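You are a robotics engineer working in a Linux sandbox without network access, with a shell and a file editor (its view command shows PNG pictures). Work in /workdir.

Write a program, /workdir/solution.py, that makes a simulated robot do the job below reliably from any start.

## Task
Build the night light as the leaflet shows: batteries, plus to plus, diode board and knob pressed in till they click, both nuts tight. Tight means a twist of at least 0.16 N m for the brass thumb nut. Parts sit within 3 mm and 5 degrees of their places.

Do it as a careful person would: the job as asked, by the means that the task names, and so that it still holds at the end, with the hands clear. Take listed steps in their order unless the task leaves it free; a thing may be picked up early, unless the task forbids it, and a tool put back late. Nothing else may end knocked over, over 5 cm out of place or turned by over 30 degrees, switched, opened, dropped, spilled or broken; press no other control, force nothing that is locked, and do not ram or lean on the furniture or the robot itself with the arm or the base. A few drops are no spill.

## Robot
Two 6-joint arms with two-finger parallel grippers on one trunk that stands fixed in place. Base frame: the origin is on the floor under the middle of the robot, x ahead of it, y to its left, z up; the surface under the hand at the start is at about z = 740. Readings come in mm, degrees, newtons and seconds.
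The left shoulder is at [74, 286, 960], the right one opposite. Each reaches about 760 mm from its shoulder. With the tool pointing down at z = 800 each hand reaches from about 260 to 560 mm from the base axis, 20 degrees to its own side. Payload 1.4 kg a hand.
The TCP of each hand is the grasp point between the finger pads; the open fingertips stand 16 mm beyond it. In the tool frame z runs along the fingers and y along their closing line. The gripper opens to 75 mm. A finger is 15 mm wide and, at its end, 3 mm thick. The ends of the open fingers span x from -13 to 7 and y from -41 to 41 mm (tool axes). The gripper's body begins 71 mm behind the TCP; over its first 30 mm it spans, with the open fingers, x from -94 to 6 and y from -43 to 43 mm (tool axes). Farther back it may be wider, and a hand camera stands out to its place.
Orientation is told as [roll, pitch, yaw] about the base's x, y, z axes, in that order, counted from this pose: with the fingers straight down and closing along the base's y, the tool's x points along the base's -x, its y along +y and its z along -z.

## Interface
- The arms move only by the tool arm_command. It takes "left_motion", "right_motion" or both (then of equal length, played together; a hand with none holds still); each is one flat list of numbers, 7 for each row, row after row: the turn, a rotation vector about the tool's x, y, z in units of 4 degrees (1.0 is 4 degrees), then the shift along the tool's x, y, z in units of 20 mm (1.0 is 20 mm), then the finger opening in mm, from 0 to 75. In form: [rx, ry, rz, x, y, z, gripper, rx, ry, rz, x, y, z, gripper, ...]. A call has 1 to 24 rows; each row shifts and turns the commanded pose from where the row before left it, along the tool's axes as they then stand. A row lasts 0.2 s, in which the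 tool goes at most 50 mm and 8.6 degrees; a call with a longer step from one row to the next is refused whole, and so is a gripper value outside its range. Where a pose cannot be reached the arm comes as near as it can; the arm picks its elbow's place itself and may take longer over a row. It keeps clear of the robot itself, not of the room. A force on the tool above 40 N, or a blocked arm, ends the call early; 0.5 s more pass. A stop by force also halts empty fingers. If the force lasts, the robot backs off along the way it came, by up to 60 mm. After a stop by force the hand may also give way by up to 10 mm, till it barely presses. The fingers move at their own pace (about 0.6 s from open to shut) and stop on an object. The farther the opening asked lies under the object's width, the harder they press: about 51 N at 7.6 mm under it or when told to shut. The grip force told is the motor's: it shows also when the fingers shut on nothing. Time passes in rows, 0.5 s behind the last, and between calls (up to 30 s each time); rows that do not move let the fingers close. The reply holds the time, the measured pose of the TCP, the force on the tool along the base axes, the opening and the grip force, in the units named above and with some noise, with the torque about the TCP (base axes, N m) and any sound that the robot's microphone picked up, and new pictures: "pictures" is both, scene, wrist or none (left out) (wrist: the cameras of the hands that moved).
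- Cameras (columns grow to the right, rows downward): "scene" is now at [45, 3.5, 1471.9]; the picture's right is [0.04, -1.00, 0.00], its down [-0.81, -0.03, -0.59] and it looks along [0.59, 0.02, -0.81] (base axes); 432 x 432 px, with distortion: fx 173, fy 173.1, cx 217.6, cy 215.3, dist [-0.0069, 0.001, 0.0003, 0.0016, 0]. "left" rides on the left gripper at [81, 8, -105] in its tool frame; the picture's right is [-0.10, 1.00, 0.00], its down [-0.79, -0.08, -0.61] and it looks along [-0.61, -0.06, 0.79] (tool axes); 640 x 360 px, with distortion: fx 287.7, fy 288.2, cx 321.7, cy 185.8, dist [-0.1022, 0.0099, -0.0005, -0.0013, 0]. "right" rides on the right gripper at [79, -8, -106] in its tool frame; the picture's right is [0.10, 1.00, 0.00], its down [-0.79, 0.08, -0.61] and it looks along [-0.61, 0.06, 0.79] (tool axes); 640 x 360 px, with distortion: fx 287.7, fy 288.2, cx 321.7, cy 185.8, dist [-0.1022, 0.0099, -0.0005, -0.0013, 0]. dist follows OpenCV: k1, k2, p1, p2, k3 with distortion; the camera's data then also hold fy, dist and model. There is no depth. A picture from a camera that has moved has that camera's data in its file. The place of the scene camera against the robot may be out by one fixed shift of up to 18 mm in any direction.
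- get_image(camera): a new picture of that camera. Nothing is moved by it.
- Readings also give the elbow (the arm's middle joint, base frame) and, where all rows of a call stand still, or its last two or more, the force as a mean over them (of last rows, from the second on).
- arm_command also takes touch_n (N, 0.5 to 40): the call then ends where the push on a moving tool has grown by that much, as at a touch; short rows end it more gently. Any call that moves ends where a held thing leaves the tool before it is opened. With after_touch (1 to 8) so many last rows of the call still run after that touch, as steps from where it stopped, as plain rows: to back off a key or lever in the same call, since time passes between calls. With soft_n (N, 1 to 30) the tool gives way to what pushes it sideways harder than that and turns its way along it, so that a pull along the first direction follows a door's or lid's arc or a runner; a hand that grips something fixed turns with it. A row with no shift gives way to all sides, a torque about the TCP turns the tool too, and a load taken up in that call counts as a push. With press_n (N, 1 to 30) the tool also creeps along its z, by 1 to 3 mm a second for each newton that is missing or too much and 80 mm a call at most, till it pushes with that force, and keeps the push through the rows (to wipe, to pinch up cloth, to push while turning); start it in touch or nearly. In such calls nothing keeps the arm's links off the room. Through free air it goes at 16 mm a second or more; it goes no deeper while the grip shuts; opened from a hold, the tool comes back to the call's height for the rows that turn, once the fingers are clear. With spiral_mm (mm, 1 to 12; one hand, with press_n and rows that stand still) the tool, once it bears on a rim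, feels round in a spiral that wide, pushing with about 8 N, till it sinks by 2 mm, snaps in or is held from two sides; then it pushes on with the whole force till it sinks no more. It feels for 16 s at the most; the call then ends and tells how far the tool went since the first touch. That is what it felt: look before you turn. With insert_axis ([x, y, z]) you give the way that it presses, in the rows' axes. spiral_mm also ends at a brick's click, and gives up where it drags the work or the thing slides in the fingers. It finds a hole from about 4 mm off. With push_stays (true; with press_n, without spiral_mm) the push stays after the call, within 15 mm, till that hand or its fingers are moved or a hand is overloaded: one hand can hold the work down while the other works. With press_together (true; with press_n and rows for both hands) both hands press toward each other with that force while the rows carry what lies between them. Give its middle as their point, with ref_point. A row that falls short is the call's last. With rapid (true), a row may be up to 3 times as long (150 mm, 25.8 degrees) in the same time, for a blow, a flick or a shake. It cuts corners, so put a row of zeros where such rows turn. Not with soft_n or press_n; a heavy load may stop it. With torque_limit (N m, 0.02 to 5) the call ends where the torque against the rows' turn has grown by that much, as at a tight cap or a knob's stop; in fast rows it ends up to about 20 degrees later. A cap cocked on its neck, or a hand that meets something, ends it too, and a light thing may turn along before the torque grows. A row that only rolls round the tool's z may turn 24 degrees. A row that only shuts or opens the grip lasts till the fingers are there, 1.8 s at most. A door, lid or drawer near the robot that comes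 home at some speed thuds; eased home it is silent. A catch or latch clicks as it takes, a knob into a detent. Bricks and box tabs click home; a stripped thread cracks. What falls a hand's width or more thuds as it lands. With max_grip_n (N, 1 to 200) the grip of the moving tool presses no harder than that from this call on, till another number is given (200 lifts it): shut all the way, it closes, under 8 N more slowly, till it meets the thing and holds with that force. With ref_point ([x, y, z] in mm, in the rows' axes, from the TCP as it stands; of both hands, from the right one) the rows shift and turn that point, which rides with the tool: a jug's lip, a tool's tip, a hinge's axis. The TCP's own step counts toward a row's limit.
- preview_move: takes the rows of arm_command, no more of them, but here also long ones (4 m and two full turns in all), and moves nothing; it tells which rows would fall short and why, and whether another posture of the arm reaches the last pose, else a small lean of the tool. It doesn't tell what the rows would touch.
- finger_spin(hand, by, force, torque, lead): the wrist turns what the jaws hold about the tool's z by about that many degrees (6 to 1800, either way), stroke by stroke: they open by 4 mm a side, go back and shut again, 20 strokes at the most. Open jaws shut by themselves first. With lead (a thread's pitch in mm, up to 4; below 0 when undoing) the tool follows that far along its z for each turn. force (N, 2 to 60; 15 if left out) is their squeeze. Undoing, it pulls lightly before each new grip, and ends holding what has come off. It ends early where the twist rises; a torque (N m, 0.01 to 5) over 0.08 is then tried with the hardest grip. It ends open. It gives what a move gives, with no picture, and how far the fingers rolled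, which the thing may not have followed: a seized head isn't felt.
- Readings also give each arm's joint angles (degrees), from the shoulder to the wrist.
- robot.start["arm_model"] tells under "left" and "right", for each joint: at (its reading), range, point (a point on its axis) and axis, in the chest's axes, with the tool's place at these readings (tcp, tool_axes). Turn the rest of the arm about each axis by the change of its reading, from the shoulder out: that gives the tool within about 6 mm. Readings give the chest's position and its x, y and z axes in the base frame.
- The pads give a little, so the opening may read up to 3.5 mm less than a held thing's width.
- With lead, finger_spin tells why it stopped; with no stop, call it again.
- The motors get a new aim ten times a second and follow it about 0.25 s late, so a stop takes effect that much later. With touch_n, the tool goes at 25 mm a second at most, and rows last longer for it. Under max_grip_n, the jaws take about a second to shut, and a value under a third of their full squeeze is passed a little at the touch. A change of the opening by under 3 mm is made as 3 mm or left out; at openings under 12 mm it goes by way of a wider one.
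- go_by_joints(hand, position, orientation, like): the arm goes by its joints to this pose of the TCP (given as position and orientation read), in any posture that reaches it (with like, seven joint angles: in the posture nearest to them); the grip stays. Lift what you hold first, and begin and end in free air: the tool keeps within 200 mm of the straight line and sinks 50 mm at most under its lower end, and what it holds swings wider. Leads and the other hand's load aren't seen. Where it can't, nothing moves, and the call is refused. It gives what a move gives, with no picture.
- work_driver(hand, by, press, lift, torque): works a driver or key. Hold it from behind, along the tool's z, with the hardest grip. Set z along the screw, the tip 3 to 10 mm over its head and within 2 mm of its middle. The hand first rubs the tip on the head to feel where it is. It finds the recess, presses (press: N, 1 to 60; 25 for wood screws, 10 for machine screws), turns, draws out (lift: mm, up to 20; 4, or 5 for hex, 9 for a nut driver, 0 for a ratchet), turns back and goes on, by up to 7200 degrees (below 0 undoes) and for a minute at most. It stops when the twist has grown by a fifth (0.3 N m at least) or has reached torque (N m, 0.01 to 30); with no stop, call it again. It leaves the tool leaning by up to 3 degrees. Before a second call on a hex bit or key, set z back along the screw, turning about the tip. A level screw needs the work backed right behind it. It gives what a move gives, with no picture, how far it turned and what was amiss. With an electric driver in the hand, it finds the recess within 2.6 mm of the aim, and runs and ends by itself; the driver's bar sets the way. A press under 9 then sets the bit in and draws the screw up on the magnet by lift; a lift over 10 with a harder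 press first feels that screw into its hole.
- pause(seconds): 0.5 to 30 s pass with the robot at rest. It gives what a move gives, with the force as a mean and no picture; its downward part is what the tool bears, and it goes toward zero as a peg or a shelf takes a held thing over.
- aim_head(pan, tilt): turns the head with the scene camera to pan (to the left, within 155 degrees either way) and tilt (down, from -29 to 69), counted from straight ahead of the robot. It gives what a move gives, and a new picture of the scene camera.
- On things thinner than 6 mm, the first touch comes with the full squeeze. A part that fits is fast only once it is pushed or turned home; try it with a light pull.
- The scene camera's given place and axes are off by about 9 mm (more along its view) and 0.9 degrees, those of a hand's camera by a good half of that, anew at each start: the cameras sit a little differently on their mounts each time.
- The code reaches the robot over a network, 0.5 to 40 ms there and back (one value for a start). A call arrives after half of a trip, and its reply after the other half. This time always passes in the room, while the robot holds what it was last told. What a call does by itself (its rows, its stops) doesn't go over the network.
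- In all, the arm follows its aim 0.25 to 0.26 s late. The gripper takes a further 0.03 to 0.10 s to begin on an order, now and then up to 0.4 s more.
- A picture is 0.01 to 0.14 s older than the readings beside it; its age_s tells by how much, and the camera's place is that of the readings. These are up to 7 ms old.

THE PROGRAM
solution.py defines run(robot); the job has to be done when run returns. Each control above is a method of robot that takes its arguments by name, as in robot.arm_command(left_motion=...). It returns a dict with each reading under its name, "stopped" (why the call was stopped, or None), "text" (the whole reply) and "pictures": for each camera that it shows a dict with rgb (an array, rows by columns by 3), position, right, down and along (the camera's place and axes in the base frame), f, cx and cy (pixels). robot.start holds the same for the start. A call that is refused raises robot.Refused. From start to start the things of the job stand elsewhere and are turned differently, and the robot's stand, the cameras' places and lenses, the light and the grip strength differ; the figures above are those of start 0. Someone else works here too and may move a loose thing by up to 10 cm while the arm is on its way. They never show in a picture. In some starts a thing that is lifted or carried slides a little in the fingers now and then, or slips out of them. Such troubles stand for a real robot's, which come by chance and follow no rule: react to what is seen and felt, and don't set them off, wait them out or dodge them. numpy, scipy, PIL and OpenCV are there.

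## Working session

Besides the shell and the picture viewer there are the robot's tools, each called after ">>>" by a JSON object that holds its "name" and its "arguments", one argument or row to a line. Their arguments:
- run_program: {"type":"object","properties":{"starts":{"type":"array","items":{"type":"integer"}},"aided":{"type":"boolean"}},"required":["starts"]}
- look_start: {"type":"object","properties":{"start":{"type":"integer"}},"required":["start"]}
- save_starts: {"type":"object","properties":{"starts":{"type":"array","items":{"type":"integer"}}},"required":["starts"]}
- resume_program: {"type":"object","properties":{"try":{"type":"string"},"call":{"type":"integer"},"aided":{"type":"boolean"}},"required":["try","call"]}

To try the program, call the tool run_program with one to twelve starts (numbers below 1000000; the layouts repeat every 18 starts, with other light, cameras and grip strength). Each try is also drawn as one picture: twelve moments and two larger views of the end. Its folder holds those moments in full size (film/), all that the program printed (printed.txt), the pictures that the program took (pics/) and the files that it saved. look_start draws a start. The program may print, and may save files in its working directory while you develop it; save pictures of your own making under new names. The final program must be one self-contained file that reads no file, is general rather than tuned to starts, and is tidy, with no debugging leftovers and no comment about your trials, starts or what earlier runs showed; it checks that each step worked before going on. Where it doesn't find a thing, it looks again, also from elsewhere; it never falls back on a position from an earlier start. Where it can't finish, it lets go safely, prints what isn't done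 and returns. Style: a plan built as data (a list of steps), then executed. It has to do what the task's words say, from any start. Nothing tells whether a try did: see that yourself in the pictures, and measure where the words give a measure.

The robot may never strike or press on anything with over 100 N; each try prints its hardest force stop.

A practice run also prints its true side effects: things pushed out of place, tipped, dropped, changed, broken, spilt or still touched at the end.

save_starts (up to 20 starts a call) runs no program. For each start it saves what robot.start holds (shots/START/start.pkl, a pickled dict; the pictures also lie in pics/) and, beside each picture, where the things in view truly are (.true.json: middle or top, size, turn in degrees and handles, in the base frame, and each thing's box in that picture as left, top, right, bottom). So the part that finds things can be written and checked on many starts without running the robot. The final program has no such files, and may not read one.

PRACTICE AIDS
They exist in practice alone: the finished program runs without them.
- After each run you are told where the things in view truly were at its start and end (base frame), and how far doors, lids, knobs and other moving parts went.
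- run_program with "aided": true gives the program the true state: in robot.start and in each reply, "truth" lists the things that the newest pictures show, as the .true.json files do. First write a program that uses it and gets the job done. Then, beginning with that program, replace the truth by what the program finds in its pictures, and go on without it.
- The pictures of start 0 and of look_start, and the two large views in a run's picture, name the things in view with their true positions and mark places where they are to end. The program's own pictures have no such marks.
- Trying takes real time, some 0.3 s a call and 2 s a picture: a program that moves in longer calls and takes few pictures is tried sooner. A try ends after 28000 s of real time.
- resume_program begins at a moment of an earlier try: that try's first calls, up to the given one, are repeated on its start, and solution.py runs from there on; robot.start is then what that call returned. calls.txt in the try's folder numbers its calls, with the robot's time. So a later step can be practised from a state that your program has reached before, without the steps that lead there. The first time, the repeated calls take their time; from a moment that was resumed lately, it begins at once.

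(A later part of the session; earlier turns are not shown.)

```bash
cd /workdir; cat src/m9_plan.py
```

```text
# ----------------------------------------------------------------- seating

THREAD, TIGHT = 6.5, 0.22
AIMS = np.array([(0, 0), (0, 0), (1, 0), (-1, 0), (0, 1), (0, -1), (2, 0), (-2, 0), (0, 0)])


class Seat:
    """Where a part belongs on the base.

    It may be turned by any of the turns. It meets its guides at the given points of its own, drop
    millimetres above its place, and canted so that one end leads. It is on them once it has sunk by
    the catch, no more than play aside. It has to be in line when it has sunk by snug. After a miss
    the aim is shifted by strides along and across the base.
    """

    def __init__(self, place, turns, drop, guides, catch=3.0, play=4.0, strides=(0.8, 0.7), cant=0.0, snug=0.0):
        self.places, self.guides = np.array([place @ rz(turn) for turn in turns]), np.array(guides, float)
        self.drop, self.catch, self.play, self.aims, self.snug = drop, catch, play, AIMS * strides, snug
        self.entries = [at(-way * cant / 5, 0, drop + self.guides[-1, 0] * cant * RAD) @ ry(way * cant) for way in (1, -1)]


class Landing:
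    """Brings the part in a hand down to one of the places of its seat."""

    def __init__(self, bench, arm, seat, place):
        self.bench, self.arm, self.part, self.seat, self.place = bench, arm, arm.load, seat, place
        self.entry = max(seat.entries, key=lambda entry: arm.room(bench.tool_for(arm, self.goal @ entry), 50, STEADY_ELBOW))

    @property
    def goal(self):
        return self.bench.base.pose @ self.place

    @property
    def height(self):
        return self.bench.offset(self.part, self.place)[2]

    @property
    def gap(self):
        """How far the part is above the tops of its guides."""
        return self.height - self.entry[2, 3]

    @property
    def centred(self):
        return np.linalg.norm(self.bench.offset(self.part, self.place)[:2]) < self.seat.play

    @property
    def lever(self):
        """How far the part sinks for each degree of the shoulder."""
        return RAD * (np.linalg.norm((self.part.position - shoulder(self.arm.sign))[:2]) - 20)

    def guides(self):
        return moved(self.part.pose, self.seat.guides)

    def targets(self, aim=(0, 0)):
        return moved(self.bench.base.pose @ at(*aim, -self.seat.snug) @ self.place @ self.entry, self.seat.guides)

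    def look(self):
        """Looks again after the part has borne on the base."""
        self.bench.base.loosen(ON_TABLE * 0.3)
        self.arm.strain(0.15)
        self.bench.look_at_base(self.arm)

    def land(self, finish):
        """Sets the part onto its guides, aiming anew till finish has got it home from there."""
        bench, arm = self.bench, self.arm
        bench.travel(arm, bench.tool_for(arm, self.goal @ self.entry, 18), picture=True)
        bench.look_at_base(arm)
        arm.heard, failures, drifts = "", 0, [np.zeros(2)]
        for count, aim in enumerate(self.seat.aims):
            if count % 3 == 1 and self.part.kind not in LAYERS:
                with contextlib.suppress(Trouble):
                    bench.look_from_side(arm)
            aim = aim - np.sum(drifts, 0) / max(count, 1)
            self.hover(aim)
            self.sink()
            drifts.append(np.clip(((self.guides() - self.targets(aim)).mean(0) @ bench.base.pose[:3, :3])[:2], -1, 1))
            note("    landed", aim, bench.offset(self.part, self.place), self.gap, truth(bench, arm, self.part))  # dbg
            if "snap" in arm.heard or self.gap < -self.seat.catch and self.centred:
                if finish():
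                    return
                failures += 1
            arm.glide(shifted(arm.pose, UP * max(9, 8 - self.gap)), step=5, learn=False)
            if failures == 3:
                break
            arm.anchor()
        raise Trouble(f"the {self.part.name} does not find its way into its place")

    def hover(self, aim):
        """Holds the part where the shoulder alone would swing it onto its guides, or by the aim beside them."""
        bench, arm, joints, snug = self.bench, self.arm, (1, 3, 4, 5), self.seat.snug
        targets = functools.partial(self.targets, aim)
        for count in range(4):
            for _ in range(3):
                level = np.ptp((self.guides() - targets())[:, 2]) < 4
                if level and 2.5 < self.gap < 8 and arm.correction(self.guides(), targets(), joints)[1] < 3.5:
                    break
                touching = arm.reaching(bench.tool_for(arm, self.goal @ self.entry, -snug))
                arm.glide(arm.chain(touching - SHOULDER * (5 + snug) / self.lever)[0], step=5)
            bench.look_at_base(arm)
            if not bench.steer(arm, self.guides, targets, joints, 0.5 if count else 0.3, 5):
                break
        note("    hover", bench.offset(self.part, self.place), self.gap, arm.motors.round(), arm.droop)  # dbg

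    def sink(self):
        """Lets the shoulder down till the part bears on something, and works it in if it has not sunk."""
        arm, catch = self.arm, self.seat.catch
        lead = arm.friction[1] + (self.gap + max(catch, 1) + 3) / self.lever
        arm.play([arm.resting() + SHOULDER * lead * share for share in (0.6, 0.75, 0.9, 1, 1)])
        for _ in range(4):
            note("    sunk", self.bench.offset(self.part, self.place), self.gap, arm.reply[arm.side + "_ft_force"])  # dbg
            if self.gap < -max(catch + 0.5, 0) or arm.force[2] > 2.2:
                break
            arm.play([arm.command + SHOULDER * 0.35] * 2)
        for count in range(3):
            if self.gap < -catch - 0.5 or count and self.gap > -min(2.5, catch / 2):
                break
            self.rub(3, 3.0 if self.part.kind in PANES else 2.4)
            note("    rubbed", self.bench.offset(self.part, self.place), self.gap, arm.reply[arm.side + "_ft_force"])  # dbg
        self.look()

    def rub(self, force, size):
        """Bears down and works the wrist round in a spiral, out to size times its friction."""
        arm, angles = self.arm, np.arange(15) * np.pi / 3
        middle = arm.resting() + arm.bearing(arm.joints, self.guides().mean(0), -UP * force) + arm.friction * SHOULDER
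        ways = np.c_[np.zeros((15, 3)), np.cos(angles), np.sin(angles), np.cos(1.5 * angles)]
        arm.play([middle, *(middle + arm.friction * ways * np.linspace(1.3, size, 15)[:, None]), middle, middle])

    def lower(self):
        """Slides the part down its guides. Tells whether it has got to its place."""
        bench, arm = self.bench, self.arm
        for count in range(5):
            if self.height < 1.5:
                break
            if count > 2:
                self.rub(6, 2)
            else:
                arm.glide(bench.tool_for(arm, self.goal, max(self.height - 22, -3)), step=4, learn=False)
            note("    lowered", bench.offset(self.part, self.place), arm.reply[arm.side + "_ft_force"])  # dbg
        self.look()
        misses = self.guides() - moved(self.goal, self.seat.guides)
        note("    down", misses.ravel())  # dbg
        return (abs(misses) < (4.5, 4.5, 9)).all() and misses[:, 2].mean() < 4.5

    def press(self):
        """Bears down on the part with growing force. Tells whether it has clicked."""
        arm = self.arm
        for force in (4, 8, 12, 17, 22, 27, 31):
            push = arm.bearing(arm.joints, self.goal[:3, 3], -UP * force)
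            end = arm.resting() + push + arm.friction * np.clip(push / 1.5, -1, 1) * SHOULDER
            with contextlib.suppress(Trouble):
                arm.play([*np.linspace(arm.command, end, 4)[1:], end])
            note("    press", force, arm.reply[arm.side + "_ft_force"], arm.pose[:3, 3], sounds(arm))  # dbg
            if "snap" in arm.heard or arm.reply["stopped"] or np.linalg.norm(arm.force) > 34:
                break
        arm.play(np.linspace(arm.command, arm.resting(), 3)[1:])
        arm.strain(0.25)
        self.bench.base.loosen(ON_TABLE * 0.7)
        return "snap" in arm.heard

    def leave(self, gap=4.0):
        """Lets go of the seated part and looks at it."""
        bench, arm, part = self.bench, self.arm, self.part
        bench.fitted.add(part)
        bench.base.kind = GROWTH.get(part.kind, bench.base.kind)
        bench.let_go(arm, self.goal, (0.4, 0.4, 0.4, 0.4, 0.3, 0.3), bench.base, gap)
        part.known = part.kind not in GROWTH
        bench.base.loosen(ON_TABLE * 0.5)
        bench.look_at_base(arm)
        seen = part.known and bench.view(arm).track(part, (4, 2, 6, 5, 8, 3), self.goal)
        note("  left", bench.offset(part, self.place), tilt_of(part.local), truth(bench, arm, part))  # dbg
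        if part.kind in PANES and not (seen and self.height < 3 and tilt_of(part.local) < 5):
            bench.fitted.remove(part)
            raise Trouble(f"the {part.name} does not stand in its slot")


class Spindle:
    """One hand's strokes about a post. A nut goes down as the yaw falls."""

    def __init__(self, bench, arm, nut, seat):
        self.bench, self.arm, self.nut, self.place = bench, arm, nut, seat.places[0]
        (self.start,), (self.span,) = sweeps(arm, self.axis[None], bench.others(nut))

    @property
    def axis(self):
        return self.bench.base.pose @ self.place

    @property
    def height(self):
        return self.bench.offset(self.nut, self.place)[2]

    @property
    def yaw(self):
        middle = self.start - self.span / 2
        return middle + wrapped(yaw_of(inverse(self.axis) @ self.arm.pose @ DOWN) - middle)

    def mount(self, height):
        """Takes the nut to be on its post, at a height over its place."""
        self.nut.put(shifted(self.axis, UP * height), np.full(6, 0.01), self.bench.base)

    def swing(self, goal, height, force, step, **options):
        """Turns the hand about the post, bearing down with a force."""
        arm, yaws = self.arm, np.linspace(self.yaw, goal, int(abs(goal - self.yaw) / step) + 2)[1:]
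        tools = nut_tool(self.axis, yaws, height)
        if arm.load:
            tools = tools @ pose(moved(inverse(nut_tool(np.eye(4), 0)), (0, 0, 0)) - self.nut.local[:3, 3])
        path = arm.reaching(tools)
        arm.follow(path, np.array([arm.bearing(q, self.axis[:3, 3], -UP * force) for q in path]), False, rapid=True, **options)

    def takes_thread(self, landing):
        """Gives the held nut a first stroke, a look and a light pull. Tells whether it stays on."""
        arm = self.arm
        self.swing(self.start - self.span, THREAD - 0.5, 2.5, 12, picture=True)
        landing.look()
        centred, before = landing.centred, arm.pose[2, 3]
        note("    turned", self.bench.offset(self.nut, self.place), self.span, truth(self.bench, arm, self.nut))  # dbg
        arm.play([arm.resting() + arm.bearing(arm.joints, self.axis[:3, 3], UP * 3.5) - arm.friction * SHOULDER] * 3)
        note("    pull", arm.pose[2, 3] - before)  # dbg
        if centred and arm.pose[2, 3] - before < 3:
            return True
        self.swing(self.start, THREAD + 10, 0, 12)
        return False

    def stroke(self, torque):
        """Goes back with open fingers, grips the nut and turns it. Tells whether the torque was reached."""
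        bench, arm, height = self.bench, self.arm, self.height
        level = max(height - 3, 0)
        arm.play([arm.resting()] * 2, grip=42)
        arm.anchor()
        self.swing(self.start, level, 0, 22, picture=True)
        bench.base.loosen(ON_TABLE * 0.4)
        bench.look_at_base(arm)
        for _ in range(2):
            tool = nut_tool(self.axis, self.yaw, level)
            if (abs(tool - arm.pose)[:3, 3] > (4, 4, 3)).any():
                note("    level", (arm.pose - tool)[:3, 3])  # dbg
                arm.glide(tool, learn=False)
        arm.shut(200)
        if abs(arm.opening - 23) > 3:
            arm.set_grip(42, picture=True)
            raise Trouble("the fingers have missed the nut", None if bench.view(arm).track(self.nut, (1, 1, 2, 0, 0, 0)) else self.nut)
        before = self.yaw
        try:
            self.swing(self.start - self.span, level - 0.3, 1, 16 if height > 1 else 10, torque_limit=torque)
        except Trouble:
            if "torque" not in (arm.reply["stopped"] or ""):
                raise
        self.mount(height - (before - self.yaw) / 360)
        note(f"    stroke {before - self.yaw:.0f} h {height:.1f} {bool(arm.reply['stopped'])}", to_twist(inverse(self.axis) @ arm.pose @ DOWN)[:3], arm.reply[arm.side + "_ft_force"], arm.reply[arm.side + "_torque"], arm.opening, arm.reply[arm.side + "_grip_force"], sounds(arm))  # dbg
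        return bool(arm.reply["stopped"])


# ------------------------------------------------------------------- steps

MOVING_COST = 9.0


def fetch(bench, part, seat):
    """Takes a part in a grip that serves its seat. Gives the landing that is to follow."""
    def goals():
        return bench.base.pose @ seat.places
    if part.holder in bench.arms:
        arm = part.holder
        costs = reach_costs(arm, goals(), [arm.grasp], True, seat.drop + 18, True)[:, 0]
        if arm.grasp.exact and np.isfinite(costs.min()):
            return Landing(bench, arm, seat, seat.places[costs.argmin()])
        bench.put_aside(arm)
    move = bench.carry(part, goals, seat.drop + 18)
    return Landing(bench, move.arm, seat, seat.places[abs(goals() - move.goal).sum((1, 2)).argmin()])


def stack(bench, part, seat):
    """Lowers a part over its posts or into its slot."""
    landing = fetch(bench, part, seat)
    landing.land(landing.lower)
    landing.leave()


def click_in(bench, part, seat):
    """Presses a part into its place till it clicks."""
    landing = fetch(bench, part, seat)
    landing.land(landing.press)
    landing.leave(2 if part.kind is BATTERY else 4)


def start_nut(bench, nut, seat):
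    """Sets a nut onto its post and turns it into the thread."""
    landing = fetch(bench, nut, seat)
    spindle = Spindle(bench, landing.arm, nut, seat)
    landing.place = spindle.place @ rz(yaw_of(inverse(spindle.axis) @ nut_tool(spindle.axis, spindle.start) @ nut.local))
    landing.land(lambda: spindle.takes_thread(landing))
    spindle.mount(THREAD)
    landing.arm.load = None
    return spindle


def return_to_nut(bench, nut, seat):
    """Brings open fingers round a nut that is on its post already."""
    spindle = max((Spindle(bench, arm, nut, seat) for arm in bench.arms), key=lambda spindle: spindle.span)
    arm, height = spindle.arm, np.clip(spindle.height, 0, THREAD)
    if spindle.span < 60:
        raise Trouble("no arm can turn the nut")
    spindle.mount(height)
    bench.travel(arm, nut_tool(spindle.axis, spindle.start, height + 25), grip=42, picture=True)
    bench.look_at_base(arm)
    arm.glide(nut_tool(spindle.axis, spindle.start, height), step=6)
    return spindle


def screw_on(bench, nut, seat):
    """Turns a nut down its post till two strokes in a row have met the torque."""
    on_post = nut.holder not in bench.arms and np.linalg.norm(bench.offset(nut, seat.places[0])[:2]) < 8
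    spindle = (return_to_nut if on_post else start_nut)(bench, nut, seat)
    arm, stops = spindle.arm, 0
    while stops < 2:
        if spindle.height < -4:
            raise Trouble("the nut does not get tight")
        stops = stops + 1 if spindle.stroke(TIGHT if spindle.height > -1.5 else 0.18) else 0
    arm.set_grip(42)
    if spindle.height > 3:
        raise Trouble("the nut jams on its way", nut)
    spindle.mount(0)
    bench.fitted.add(nut)
    arm.glide(shifted(arm.pose, UP * 26), step=7, learn=False, picture=True)
    bench.look_at_base(arm)
    note("  left", truth(bench, arm, nut))  # dbg


def choose_station(bench, steps):
    """The move of the base that serves the steps ahead best, or None if it is as good where it stands."""
    stations = np.r_[bench.base.pose[None], bench.spots(bench.base)]
    standing = [pane for pane in bench.all_of(*PANES) if pane.known]
    cramped = np.maximum(30 - clearance(stations, np.array([(x, 0, 70, 75) for x in (-POST_X, 0, POST_X)]), standing, False), 0) / 15
    ahead = 0
    for step in reversed(steps):
        part = step.part(bench)
        if part.known and part in bench.loose():
            planner, places = bench.planner(part), step.seat.places[:1 if part.kind is NUT else None:3 if part.kind is KNOB else 1]
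            costs = np.min([planner.estimate(stations @ place, step.seat.drop + 18) for place in places], 0)
            here = ahead + np.minimum(costs, 60) + cramped
            note(f"    station {part.name} now {costs[0]:.1f} best {costs.min():.1f}")  # dbg
            ahead = here if step is steps[0] or step.kind in PANES[1:] else np.minimum(here, here.min() + MOVING_COST + 4)
    mover = bench.planner(bench.base)
    costs = mover.taking[:, None] + MOVING_COST + ahead[:, None]
    few = (costs + mover.reach(stations, exact=True)).min((0, 2)).argsort()[:12]
    move = mover.move(costs[:, few] + mover.placing(stations[few], 28), stations[few], True)
    note(f"  station {len(stations)} {to_twist(move.goal)} {ahead[0]:.1f} {move.cost:.1f}")  # dbg
    return move if move.cost < ahead[0] else None


def bring_base_within_reach(bench, steps):
    """Moves the base if that pays, unless the next part is in a hand or lies on it."""
    laden = heights(steps[0].part(bench).position[None], [bench.base])[0] > TABLE_Z
    move = None if laden or any(arm.load for arm in bench.arms) else choose_station(bench, steps)
    if move:
        note(f"  base: {move.arm.side} cost {move.grasp.cost:.1f} final True")  # dbg
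        bench.take(bench.base, move)
        bench.lay_down(move.arm, move.goal)
        bench.tried[bench.base].pop()


# -------------------------------------------------------------------- plan

class Step(NamedTuple):
    text: str
    action: Callable
    kind: Kind
    number: int
    seat: Seat

    def part(self, bench):
        return bench.all_of(self.kind)[self.number]


def seat_of_battery(y):
    return Seat(at(CLIP_X, y, CLIP_FLOOR + 7), (0,), 10.3, [(-25, 0, -7), (25, 0, -7)], 1)


def seat_of_layer(count, turns, top=POST_TOP):
    level, above_posts = DECK + count * LAYER, top - POST_TOP
    return Seat(at(z=level), turns, top - level, [(-POST_X, 0, 0), (POST_X, 0, 0)], above_posts + 3, snug=above_posts)


def seat_of_nut(x):
    return Seat(at(x, 0, DECK + 3 * LAYER), range(0, 360, 30), POST_TOP - DECK - 3 * LAYER, [(0, 0, 0)], -2, 1.8)


def seat_of_pane(y):
    return Seat(at(SLOT_X, y, DECK + 3 * LAYER - 18), (0,), 18, [(-39, 0, 0), (39, 0, 0)], 7.5, strides=(1.5, 0.6), cant=4)


PLAN = [
    Step("first battery, plus to plus", click_in, BATTERY, 0, seat_of_battery(CLIP_Y)),
    Step("second battery, plus to plus", click_in, BATTERY, 1, seat_of_battery(-CLIP_Y)),
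    Step("diode board", click_in, DIODE, 0, Seat(at(SLOT_X, 0, DECK), (0, 180), 8.5, [(-35, 0, 0), (35, 0, 0)], 1.5)),
    Step("walnut frame", stack, WALNUT_FRAME, 0, seat_of_layer(0, (0, 180))),
    Step("white frame", stack, WHITE_FRAME, 0, seat_of_layer(1, (0, 180))),
    Step("top plate", stack, TOP, 0, seat_of_layer(2, (0,), SHAFT_TOP)),
    Step("first nut", screw_on, NUT, 0, seat_of_nut(POST_X)),
    Step("second nut", screw_on, NUT, 1, seat_of_nut(-POST_X)),
    Step("knob", click_in, KNOB, 0, Seat(at(SHAFT_X, 0, 45.5), range(0, 360, 30), 9.5, [(0, 0, 0)])),
    Step("orange pane", stack, ORANGE_PANE, 0, seat_of_pane(-SLOT_PITCH)),
    Step("green pane", stack, GREEN_PANE, 0, seat_of_pane(0)),
    Step("blue pane", stack, BLUE_PANE, 0, seat_of_pane(SLOT_PITCH)),
]
TRIES, TIME_LIMIT = 9, 3000


def recover(bench, trouble, thorough):
    """Gets the hands clear after a mishap, and finds again what may have moved."""
    for arm in bench.arms:
        bench.free(arm)
    lost = getattr(trouble, "lost", None)
    if lost:
        lost.forget()
    for arm in bench.arms:
        if arm.load and arm.load.kind not in PANES and (lost is not bench.base or thorough):
            bench.locate([bench.base])
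            bench.put_aside(arm)
    if thorough:
        for thing in bench.loose():
            thing.forget()
        bench.locate(bench.loose())


def execute(bench, steps):
    """Does the first of the steps, trying anew after mishaps. Tells whether it is done."""
    step, trouble, missing = steps[0], None, False
    part = step.part(bench)
    for count in range(TRIES):
        if count and max(arm.reply["time_s"] for arm in bench.arms) > TIME_LIMIT:
            break
        try:
            note(f"== {step.text} try {count} call {bench.robot.n} t {max(arm.reply['time_s'] for arm in bench.arms):.0f}")  # dbg
            snapshot(bench, len(steps))  # dbg
            if trouble:
                recover(bench, trouble, thorough=missing or count % 3 == 0)
            if part in bench.fitted:
                return True
            if bench.table is None:
                bench.locate(bench.loose())
            bench.locate([bench.base, bench.board, part])
            missed_before, missing = missing, not (bench.base.known and part.known)
            if missing and missed_before:
                break
            if missing:
                raise Trouble(f"the {part.name if bench.base.known else 'base'} is nowhere to be seen")
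            bench.measure_table()
            if step.kind not in PANES[1:]:
                bring_base_within_reach(bench, steps)
            step.action(bench, part, step.seat)
            return True
        except (Trouble, bench.robot.Refused) as mishap:
            trouble = mishap
            print(f"{step.text}: {trouble}")
            note(f"TROUBLE call {bench.robot.n}: {trouble}")  # dbg
    return part in bench.fitted


def withdraw(bench):
    """Lays down whatever is still held and takes the hands away."""
    for arm in bench.arms:
        for action in (bench.free, bench.put_aside, bench.park):
            with contextlib.suppress(Trouble, bench.robot.Refused):
                if arm.load if action == bench.put_aside else not arm.parked:
                    action(arm)


def run(robot):
    bench, steps = Bench(robot), list(PLAN)
    while steps and execute(bench, steps):
        steps.pop(0)
    withdraw(bench)
    print("Not done: " + "; ".join(step.text for step in steps) if steps else "The night light is built.")
```

```bash
cd /workdir; cat src/m8_job.py
```

```text
# --------------------------------------------------------------- the bench

ON_TABLE = np.array([1, 1, 0.03, 0.01, 0.01, 0.5])
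# Where the left hand looks over the table from: x, y, yaw and opening. The right one mirrors it.
OUTLOOKS = [(230, 430, 25, 75), (400, 480, 90, 32), (400, 400, 10, 8), (460, 300, 90, 8),
            (460, 300, -90, 8), (380, 110, -90, 8), (380, 120, -15, 8), (230, 130, -20, 8)]


class Bench:
    """The robot, what it believes about the things on the table, and its basic skills."""

    def __init__(self, robot):
        self.robot, self.belief = robot, Belief()
        self.arms = [Arm(robot, self.belief, side) for side in ("left", "right")]
        kinds = (BASE, *BOARDS, TOP, WALNUT_FRAME, WHITE_FRAME, *PANES, DIODE, BATTERY, BATTERY, NUT, NUT, KNOB)
        self.things = [Thing(self.belief, kind) for kind in kinds]
        self.base, self.board = self.all_of(BASE, PANE_BOARD)
        self.wall, self.table = Thing(self.belief, wall_kind(0, np.zeros((0, 2)))), None
        self.obstacles = [*self.things, self.wall]
        self.fitted, self.homes, self.tried = set(), {}, {thing: [] for thing in self.things}

    def all_of(self, *kinds):
        return [thing for thing in self.things if thing.kind in kinds]

    def others(self, part):
        return [thing for thing in self.obstacles if thing is not part]

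    def partner(self, arm):
        return self.arms[arm is self.arms[0]]

    def loose(self):
        """The things that still lie about."""
        return [thing for thing in self.things if thing.holder in (None, self.board)]

    # ---- looking

    def view(self, arm):
        if not arm.reply.get("pictures", {}).get(arm.side):
            arm.reply["pictures"] = self.robot.get_image(camera=arm.side)["pictures"]
        return View(arm, arm.reply["pictures"][arm.side], self.things)

    def search(self, wanted, outlooks):
        """Looks for things from some outlooks, each a free arm with a tool pose and an opening."""
        search = Search(self.belief, self.things)
        for arm, T, opening in outlooks:
            if not arm.load and arm.room(T) > 0:
                self.travel(arm, T, grip=opening, picture=True)
                view = self.view(arm)
                if opening > 28:
                    view.track(Hand(arm))
                    view.draw_mask()
                search.add(view)
        search.find_all(wanted, self.arms)

    def overviews(self, aside):
        """Outlooks over the whole table, or others near them."""
        return [(arm, at(x - 20 * aside, arm.sign * (y - 35 * aside), 950 - 10 * aside, arm.sign * (yaw + 20 * aside)) @ DOWN, opening)
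                for arm in self.arms for x, y, yaw, opening in OUTLOOKS]

    def close_views(self, thing):
        """Outlooks on the place where a thing was last."""
        target, outlooks = np.r_[thing.position[:2], TABLE_Z], []
        for arm in sorted(self.arms, key=lambda arm: np.linalg.norm(target - shoulder(arm.sign))):
            poses = [] if arm.load or len(outlooks) > 2 else [self.gaze(arm, target, 290, turn) for turn in (-75, -25, 25, 75)]
            outlooks += [(arm, T, 8) for T in poses if T is not None]
        return outlooks

    def locate(self, wanted):
        """Looks for those of the things that are not known: first where they were, then everywhere."""
        for aside in (None, 0, 1):
            missing = [thing for thing in wanted if not thing.known]
            if missing and aside is not None:
                self.search(missing, self.overviews(aside))
            elif len(missing) == 1 and missing[0].position.any():
                self.search(missing, self.close_views(missing[0]))

    def measure_table(self):
        """The table is taken to end where the things on it end; the leaflet stands behind them."""
        corners = np.concatenate([moved(thing.pose, thing.kind.corners) for thing in self.loose() if thing.known])[:, :2]
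        self.table = self.table or (np.maximum(corners.min(0), (STAND_FRONT + 10, -np.inf)), corners.max(0))
        self.wall.kind = wall_kind(self.table[1][0], corners)
        self.wall.put(at(z=TABLE_Z), np.zeros(6))

    def look_at_part(self, arm, part):
        """Updates a part that is about to be taken. The pane board guides the hand to its panes and to what they hide."""
        view, before = self.view(arm), part.position
        panes = [pane for pane in self.all_of(*PANES) if pane.holder is self.board]
        screened = part.kind.spins is not None and any(
            hidden(before[None] + 7 * UP, arm.camera[:3, 3], pane.pose, pane.kind.solids, 10).any() for pane in panes)
        if screened or part in panes:
            if view.track(self.board, ON_TABLE * 6) is False:
                raise Trouble("the pane board is not where it was", self.board)
            seen = view.track(part, None if screened else (0.2, 4, 0.2, 2, 0.1, 0.5), part.pose, 0.45, not screened)
        else:
            seen = view.track(part, (8, 8, 2, 3, 3, 5), least=0.45 if part.kind is KNOB else 0.55)
        if not seen and not screened:
            raise Trouble(f"the {part.name} is not where it was", part)
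        if np.linalg.norm(before - part.position) > 15:
            raise Trouble(f"the {part.name} has been moved")

    def look_at_base(self, arm):
        """Updates the base and the part in the hand."""
        if self.view(arm).track(self.base, ON_TABLE * 8) is False:
            raise Trouble("the base is not where it was", self.base)
        if arm.load:
            self.look_at_load(arm)

    def look_at_load(self, arm, first=False):
        """Updates the part in a hand, which may have slid between the pads."""
        view, part, tip = self.view(arm), arm.load, arm.pose @ pose(TIP)
        if part.kind in PANES:
            # Seen edge on, a pane would not betray a slip, so its pose is worked out afresh each time.
            part.put(arm.pose @ arm.taken, (0.8, 0.25, 0.8, 0.5, 1, 0.5), arm, tip)
            view.track(part, least=0.4)
        elif view.track(part, sliding(part), tip, 0.4, not first) is False:
            raise Trouble(f"the {part.name} does not sit in the hand as it should")
        if not arm.holds():
            raise Trouble(f"the {part.name} has left the hand")

    def look_from_side(self, arm):
        """A hand's own camera hardly sees its load slide along the line of sight, so the other hand's camera has a look."""
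        other, part, tip = self.partner(arm), arm.load, pose(TIP)
        post = self.side_post(arm)
        if post is None:
            return
        self.go(other, post)
        arm.play([arm.command], picture=True)
        own, side = self.view(arm), self.view(other)
        side.things = [*self.things, Hand(arm)]
        with self.belief.supposing():
            part.put(arm.pose @ arm.taken, sliding(part) * (1, 0.7, 1, 0.3, 0.7, 0.3), arm, arm.pose @ tip)
            seen = all(view.track(thing, least=least) for view, thing, least in (
                (own, self.base, 0.55), (side, self.base, 0.55), (side, part, 0.6), (own, part, 0.4)))
            slide = to_twist(inverse(tip) @ part.local @ inverse(arm.taken) @ tip) * (1, 0, 1, 0, 1, 0)
        note(f"    side {seen} slide {slide} before", to_twist(inverse(tip) @ part.local @ inverse(arm.taken) @ tip))  # dbg
        if seen:
            arm.taken = tip @ from_twist(slide) @ inverse(tip) @ arm.taken
            part.put(arm.pose @ arm.taken, (0.5, 0.35, 0.5, 0.6, 0.6, 0.6), arm, arm.pose @ tip)
            own.track(part, least=0.4)
        self.park(other)

    # ---- moving

    def travel(self, arm, goal, **options):
        """Goes to a tool pose through free air, with the other hand out of the way."""
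        if not self.partner(arm).parked:
            self.park(self.partner(arm))
        if arm.room(goal) < 0:
            raise Trouble(f"the {arm.side} arm does not reach that far")
        self.go(arm, goal, **options)

    def go(self, arm, goal, grip=None, **options):
        """The fingers take their new opening on the way, so they first have to be clear of what they stand round."""
        arm.parked = False
        if grip is not None:
            if min(clearance(arm.pose, hand_spheres(opening), self.obstacles)[0] for opening in np.linspace(arm.opening, grip, 4)) < 8:
                arm.back_out()
            arm.grip = grip
        arm.anchor()
        arm.follow(route(arm, arm.joints_for(goal), [*self.obstacles, Hand(self.partner(arm))]), **options)

    def park(self, arm):
        self.go(arm, at(270, arm.sign * 420, 950, arm.sign * 30) @ DOWN)
        arm.parked = True

    def side_post(self, arm):
        """The pose of the other hand from which its camera best sees the part in this one, and the base, or None."""
        other, part, hand = self.partner(arm), arm.load, Hand(arm)
        view = View(other, self.robot.start["pictures"][other.side], [*self.things, hand])
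        spheres, sight, best = hand_spheres(other.opening), unit(part.position - arm.camera[:3, 3]), (0, None)
        for heading, dip, distance, swing, lean in itertools.product(range(0, 360, 15), (27, 42), (230, 290), (-60, 0, 60), (0, 25)):
            ray, T = (rz(heading) @ ry(dip))[:3, 0], rz(heading) @ ry(-lean) @ rz(swing) @ DOWN
            T = shifted(T, part.position - ray * distance - (T @ other.eye)[:3, 3])
            screened = (T @ other.eye)[0, 3] < STAND_FRONT + 10
            if other.load or screened or other.room(T) < 6 or clearance(T, spheres, [*self.obstacles, hand])[0] < 25:
                continue
            joints, beside = other.joints_for(T), np.linalg.norm((moved(T, spheres[:, :3]) - arm.pose[:3, 3])[:, :2], axis=1)
            if (beside - spheres[:, 3]).min() > 110 and np.linalg.norm(other.links(joints)[:, None] - arm.links(arm.joints), axis=2).min() > 140:
                with self.belief.supposing():
                    other.motors = other.motors_for(joints)
                    worth = view.prominence(part) * view.prominence(self.base) ** 0.3
                worth *= np.linalg.norm(np.cross(ray, sight)) * (0.3 + abs(ray @ arm.pose[:3, 1]))
                best = max(best, (worth, T), key=lambda post: post[0])
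        note(f"    post {best[0]}", best[0] and to_twist(best[1] @ DOWN))  # dbg
        return best[1]

    def gaze(self, arm, target, distance, turn=0):
        """A tool pose from which the camera sees a point from about so far, or None."""
        outward = target - shoulder(arm.sign)
        heading = np.arctan2(outward[1], outward[0]) / RAD
        for lean, swing in itertools.product((0, 12, 24, 36), (0, 25, -25)):
            T = rz(heading) @ ry(-lean) @ rz(turn + swing) @ DOWN
            T = shifted(T, target - moved(T @ arm.eye, unit((0, -0.3, 1)) * distance))
            if arm.room(T) > 5 and clearance(T, hand_spheres(75), self.obstacles)[0] > 20:
                return T
        return None

    def spots(self, part):
        """Poses in which a part could be laid down with room around it."""
        kind, others = part.kind, [thing for thing in self.others(part) if thing.holder is not part]
        low, high = self.table[0] + (0 if part is self.base else 12), self.table[1]
        spots = np.array([at(x, y, TABLE_Z - kind.low[2], yaw) for x in np.arange(low[0] + kind.high[1] + 1, 540, 25)
                          for y in range(-450, 451, 25) for yaw in range(0, 360, 60 if kind.spins == 2 else 30)])
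        corners = kind.corners @ spots[:, :2, :3].transpose(0, 2, 1) + spots[:, None, :2, 3]
        spots = spots[((corners > low) & (corners < high)).all((1, 2))]
        spheres = load_spheres(kind.solids[:1] if part is self.base else kind.solids, np.eye(4), 25)
        gaps = clearance(spots, spheres, others, table=False)
        spots = spots[gaps >= np.clip(np.sort(gaps)[-40:].min(initial=18), 9, 18)]
        if part.kind in LAYERS:
            board = self.all_of(FRAME_BOARD)[0]
            rails = np.array([board.pose @ at(0, y, RAIL_TOP, yaw) for y in range(-90, 91, 10) for yaw in (0, 180)])
            spots = np.r_[spots, rails[clearance(rails, spheres, [t for t in others if t is not board], table=False) > 14]]
        return spots

    # ---- taking and leaving

    def steer(self, arm, points, targets, joints, tolerance, tries=8):
        """Nudges the wrist till points of the tool lie over their targets, both given as functions. Counts the nudges."""
        least = np.inf
        for count in range(tries + 1):
            change, miss = arm.correction(points(), targets(), joints)
            least = min(least, miss)
            if miss < tolerance or miss > least + 1.5 or count == tries:
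                note(f"    steer {count} miss {miss:.2f} {change}")  # dbg
                return count
            arm.nudge(change * (0, 0, 0, 1, 1, 1))

    def grip(self, part, move, force):
        """Goes to a part and shuts the fingers on it."""
        arm, grasp = move.arm, move.grasp

        def above(distance):
            return part.pose @ approach([grasp], distance)[0]

        def tips():
            return moved(arm.pose, [TIP])

        def on_course():
            return moved(above(distance_to(arm, part, grasp)), [TIP])
        opening, depth = min(grasp.width + 2 * move.gap, 75), part.kind.high[2] - moved(grasp.tool, TIP)[2]
        high = next((distance for distance in (max(depth + 20, 45), 45) if arm.room(above(distance)) > 3), 28)
        self.tried[part].append(move)
        self.homes.setdefault(part, part.pose)
        self.travel(arm, above(high), grip=max(opening, 45), picture=True)
        arm.way_out = part.pose[:3, :3] @ grasp.away
        self.look_at_part(arm, part)
        for _ in range(2):
            if np.linalg.norm(tips() - on_course()) > (5 if depth > 15 else 10):
                arm.glide(above(high))
        arm.glide(above(18), step=6, grip=opening, picture=True)
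        self.look_at_part(arm, part)
        self.steer(arm, tips, on_course, (3, 4), 0.35 * move.gap, 3)
        if abs((tips() - on_course()) @ arm.pose[:3, 1]) > move.gap + 1:
            raise Trouble(f"the fingers do not come round the {part.name}")
        for _ in range(3):
            if abs(distance_to(arm, part, grasp)) > 1.2:
                arm.glide(above(0), step=6)
        note("    grasp err", to_twist(inverse(above(0)) @ arm.pose))  # dbg
        if distance_to(arm, part, grasp) > 4.5:
            raise Trouble(f"the fingers do not get down to the {part.name}", part)
        arm.shut(force)
        arm.grasp = grasp
        if not arm.holds():
            raise Trouble(f"the fingers have not closed on the {part.name}", part)

    def take(self, part, move):
        """Grips a part and lifts it."""
        arm = move.arm
        self.grip(part, move, 200)
        slotted, low = part.holder is self.board, arm.pose
        self.attach(arm, part, move.grasp)
        arm.glide(shifted(low, arm.way_out * 26), step=4 if slotted else 7, picture=True)
        arm.way_out = UP
        if slotted and self.view(arm).track(self.board, ON_TABLE * 3) is False:
            arm.glide(low, step=4)
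            self.let_go(arm, part.pose, ON_TABLE, self.board)
            raise Trouble(f"the board has come up with the {part.name}", self.board)
        self.look_at_load(arm, first=True)
        note("    in hand", to_twist(part.local @ move.grasp.square), arm.opening, arm.reply[arm.side + "_ft_force"])  # dbg

    def draw_board(self, pane, move):
        """Draws the board nearer by a pane. Lifted by a leaning hand, the pane would jam in its slot."""
        arm, home = move.arm, self.homes.setdefault(self.board, self.board.pose)
        wanted = (home[:3, 3] + DRAW - self.board.position) * (1, 0, 0)
        if wanted[0] > -1:
            raise Trouble(f"the {pane.name} stands too far away", self.board)
        self.grip(pane, move, 20)
        goal = shifted(arm.pose, wanted + (-3, 0, 0))
        arm.glide(goal, step=4, learn=False)
        arm.play(np.linspace(arm.command, arm.command + arm.reaching(goal) - arm.joints, 5))
        self.board.put(shifted(self.board.pose, wanted), ON_TABLE * 3)
        arm.play([arm.resting()] * 2)
        arm.set_grip(24)
        arm.back_out()
        self.board.forget()
        self.locate([self.board])

    def attach(self, arm, part, grasp):
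        """The pads centre the part and square it up; along the pads it stays as it lay."""
        tip = pose(TIP)
        slip = to_twist(inverse(arm.pose @ tip) @ part.pose @ grasp.tool @ tip)
        round_one = part.kind.spins == 2
        held = arm.pose @ tip @ from_twist(slip * (1, 0, 1, 0.3, 1, 0)) @ inverse(grasp.square @ tip)
        sigma = (0.8, 0.35, 0.6) + ((0.5, 0.5, 0.1) if round_one else (1.2 + abs(grasp.lean) / 3, 1.2, 0.7))
        part.put(held, sigma, arm, arm.pose @ tip)
        arm.load, arm.taken = part, part.local

    def tool_for(self, arm, goal, height=0.0):
        return shifted(goal, UP * height) @ inverse(arm.load.local)

    def let_go(self, arm, place, sigma, holder=None, gap=4.0):
        """Opens the fingers and draws back from a part that now stands at the given place."""
        part, grasp = arm.load, arm.grasp
        arm.play([arm.resting()] * 2)
        arm.set_grip(grasp.width + 2 * gap)
        arm.load = None
        part.put(place, sigma, holder)
        away = place[:3, :3] @ grasp.away
        arm.glide(shifted(arm.pose, away * 26), step=7, picture=True)

    def lay_down(self, arm, goal):
        """Sets the held part down on the table."""
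        part = arm.load

        def above(height):
            levelled = self.tool_for(arm, goal, height)
            return levelled if arm.room(levelled) > 0 else shifted(goal, UP * height) @ arm.grasp.square
        self.travel(arm, above(22), picture=True)
        with contextlib.suppress(Trouble):
            self.look_at_load(arm)
        if not arm.holds():
            raise Trouble(f"the {part.name} has left the hand")
        arm.glide(above(6), step=6)
        arm.glide(above(-4), step=4, learn=False)
        place = at(*part.position[:2], goal[2, 3], yaw_of(part.pose))
        self.let_go(arm, place, ON_TABLE * 2 + (0, 0, 0.3, 0, 0, 0), gap=6)
        if not self.view(arm).track(part, ON_TABLE * 8):
            part.forget()
            self.locate([part])
        if not part.known:
            raise Trouble(f"the {part.name} does not lie where it was put")

    def put_aside(self, arm):
        """Lays the held part down nearby; a pane goes back into its holder."""
        part, grasp = arm.load, arm.grasp
        if part.kind in PANES:
            return self.lay_down(arm, self.homes[part])
        spots = self.spots(part)
        costs = reach_costs(arm, spots, [grasp], True)[:, 0] + np.linalg.norm(spots[:, :3, 3] - part.position, axis=1) / 100
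        for n in costs.argsort():
            if np.isfinite(costs[n]) and crowding(spots[n], [grasp], True, 5, self.others(part))[0] < 1:
                return self.lay_down(arm, spots[n])
        raise Trouble(f"there is no room for the {part.name}")

    def free(self, arm):
        """After a mishap, gets a hand clear of what it touches and checks that it still has its load."""
        if arm.load and not arm.holds():
            arm.load.forget()
            arm.load = None
        if not arm.load and not arm.grip:
            arm.set_grip(arm.opening + 8)
        if not arm.parked:
            arm.back_out()

    def planner(self, part):
        return Planner(self.arms, part, self.obstacles, self.tried[part])

    def carry(self, part, goals, lift=28):
        """Takes a part in a grip that serves one of the goals, by way of other spots if need be."""
        for _ in range(3):
            move = self.planner(part).plan(goals(), lift, lambda: self.spots(part))
            note(f"  {part.name}: {move.arm.side} cost {move.cost:.1f} final {move.final} gap {move.gap} tool {to_twist(move.grasp.tool @ DOWN)} goal {to_twist(move.goal)}")  # dbg
            if part.kind in PANES and not move.final:
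                self.draw_board(part, move)
            else:
                self.take(part, move)
                if move.final:
                    return move
                self.lay_down(move.arm, move.goal)
            self.tried[part].pop()
        raise Trouble(f"the {part.name} cannot be brought within reach")

    def offset(self, part, place):
        """How far a part is from its place on the base, in the base's axes."""
        local = inverse(self.base.pose) @ part.pose
        return local[:3, 3] - place[:3, 3]


def sliding(part):
    """By about how much a part may slide in the fingers, at their tips and in the tool's axes."""
    return np.array((3, 0.3, 4, 0, 0, 0) if part.kind.spins == 2 else (5, 0.5, 5, 2, 8, 2))


def distance_to(arm, part, grasp):
    """How far the fingertips still are from a grasp, along its way in."""
    return (moved(inverse(part.pose) @ arm.pose, TIP) - moved(grasp.tool, TIP)) @ grasp.away
```

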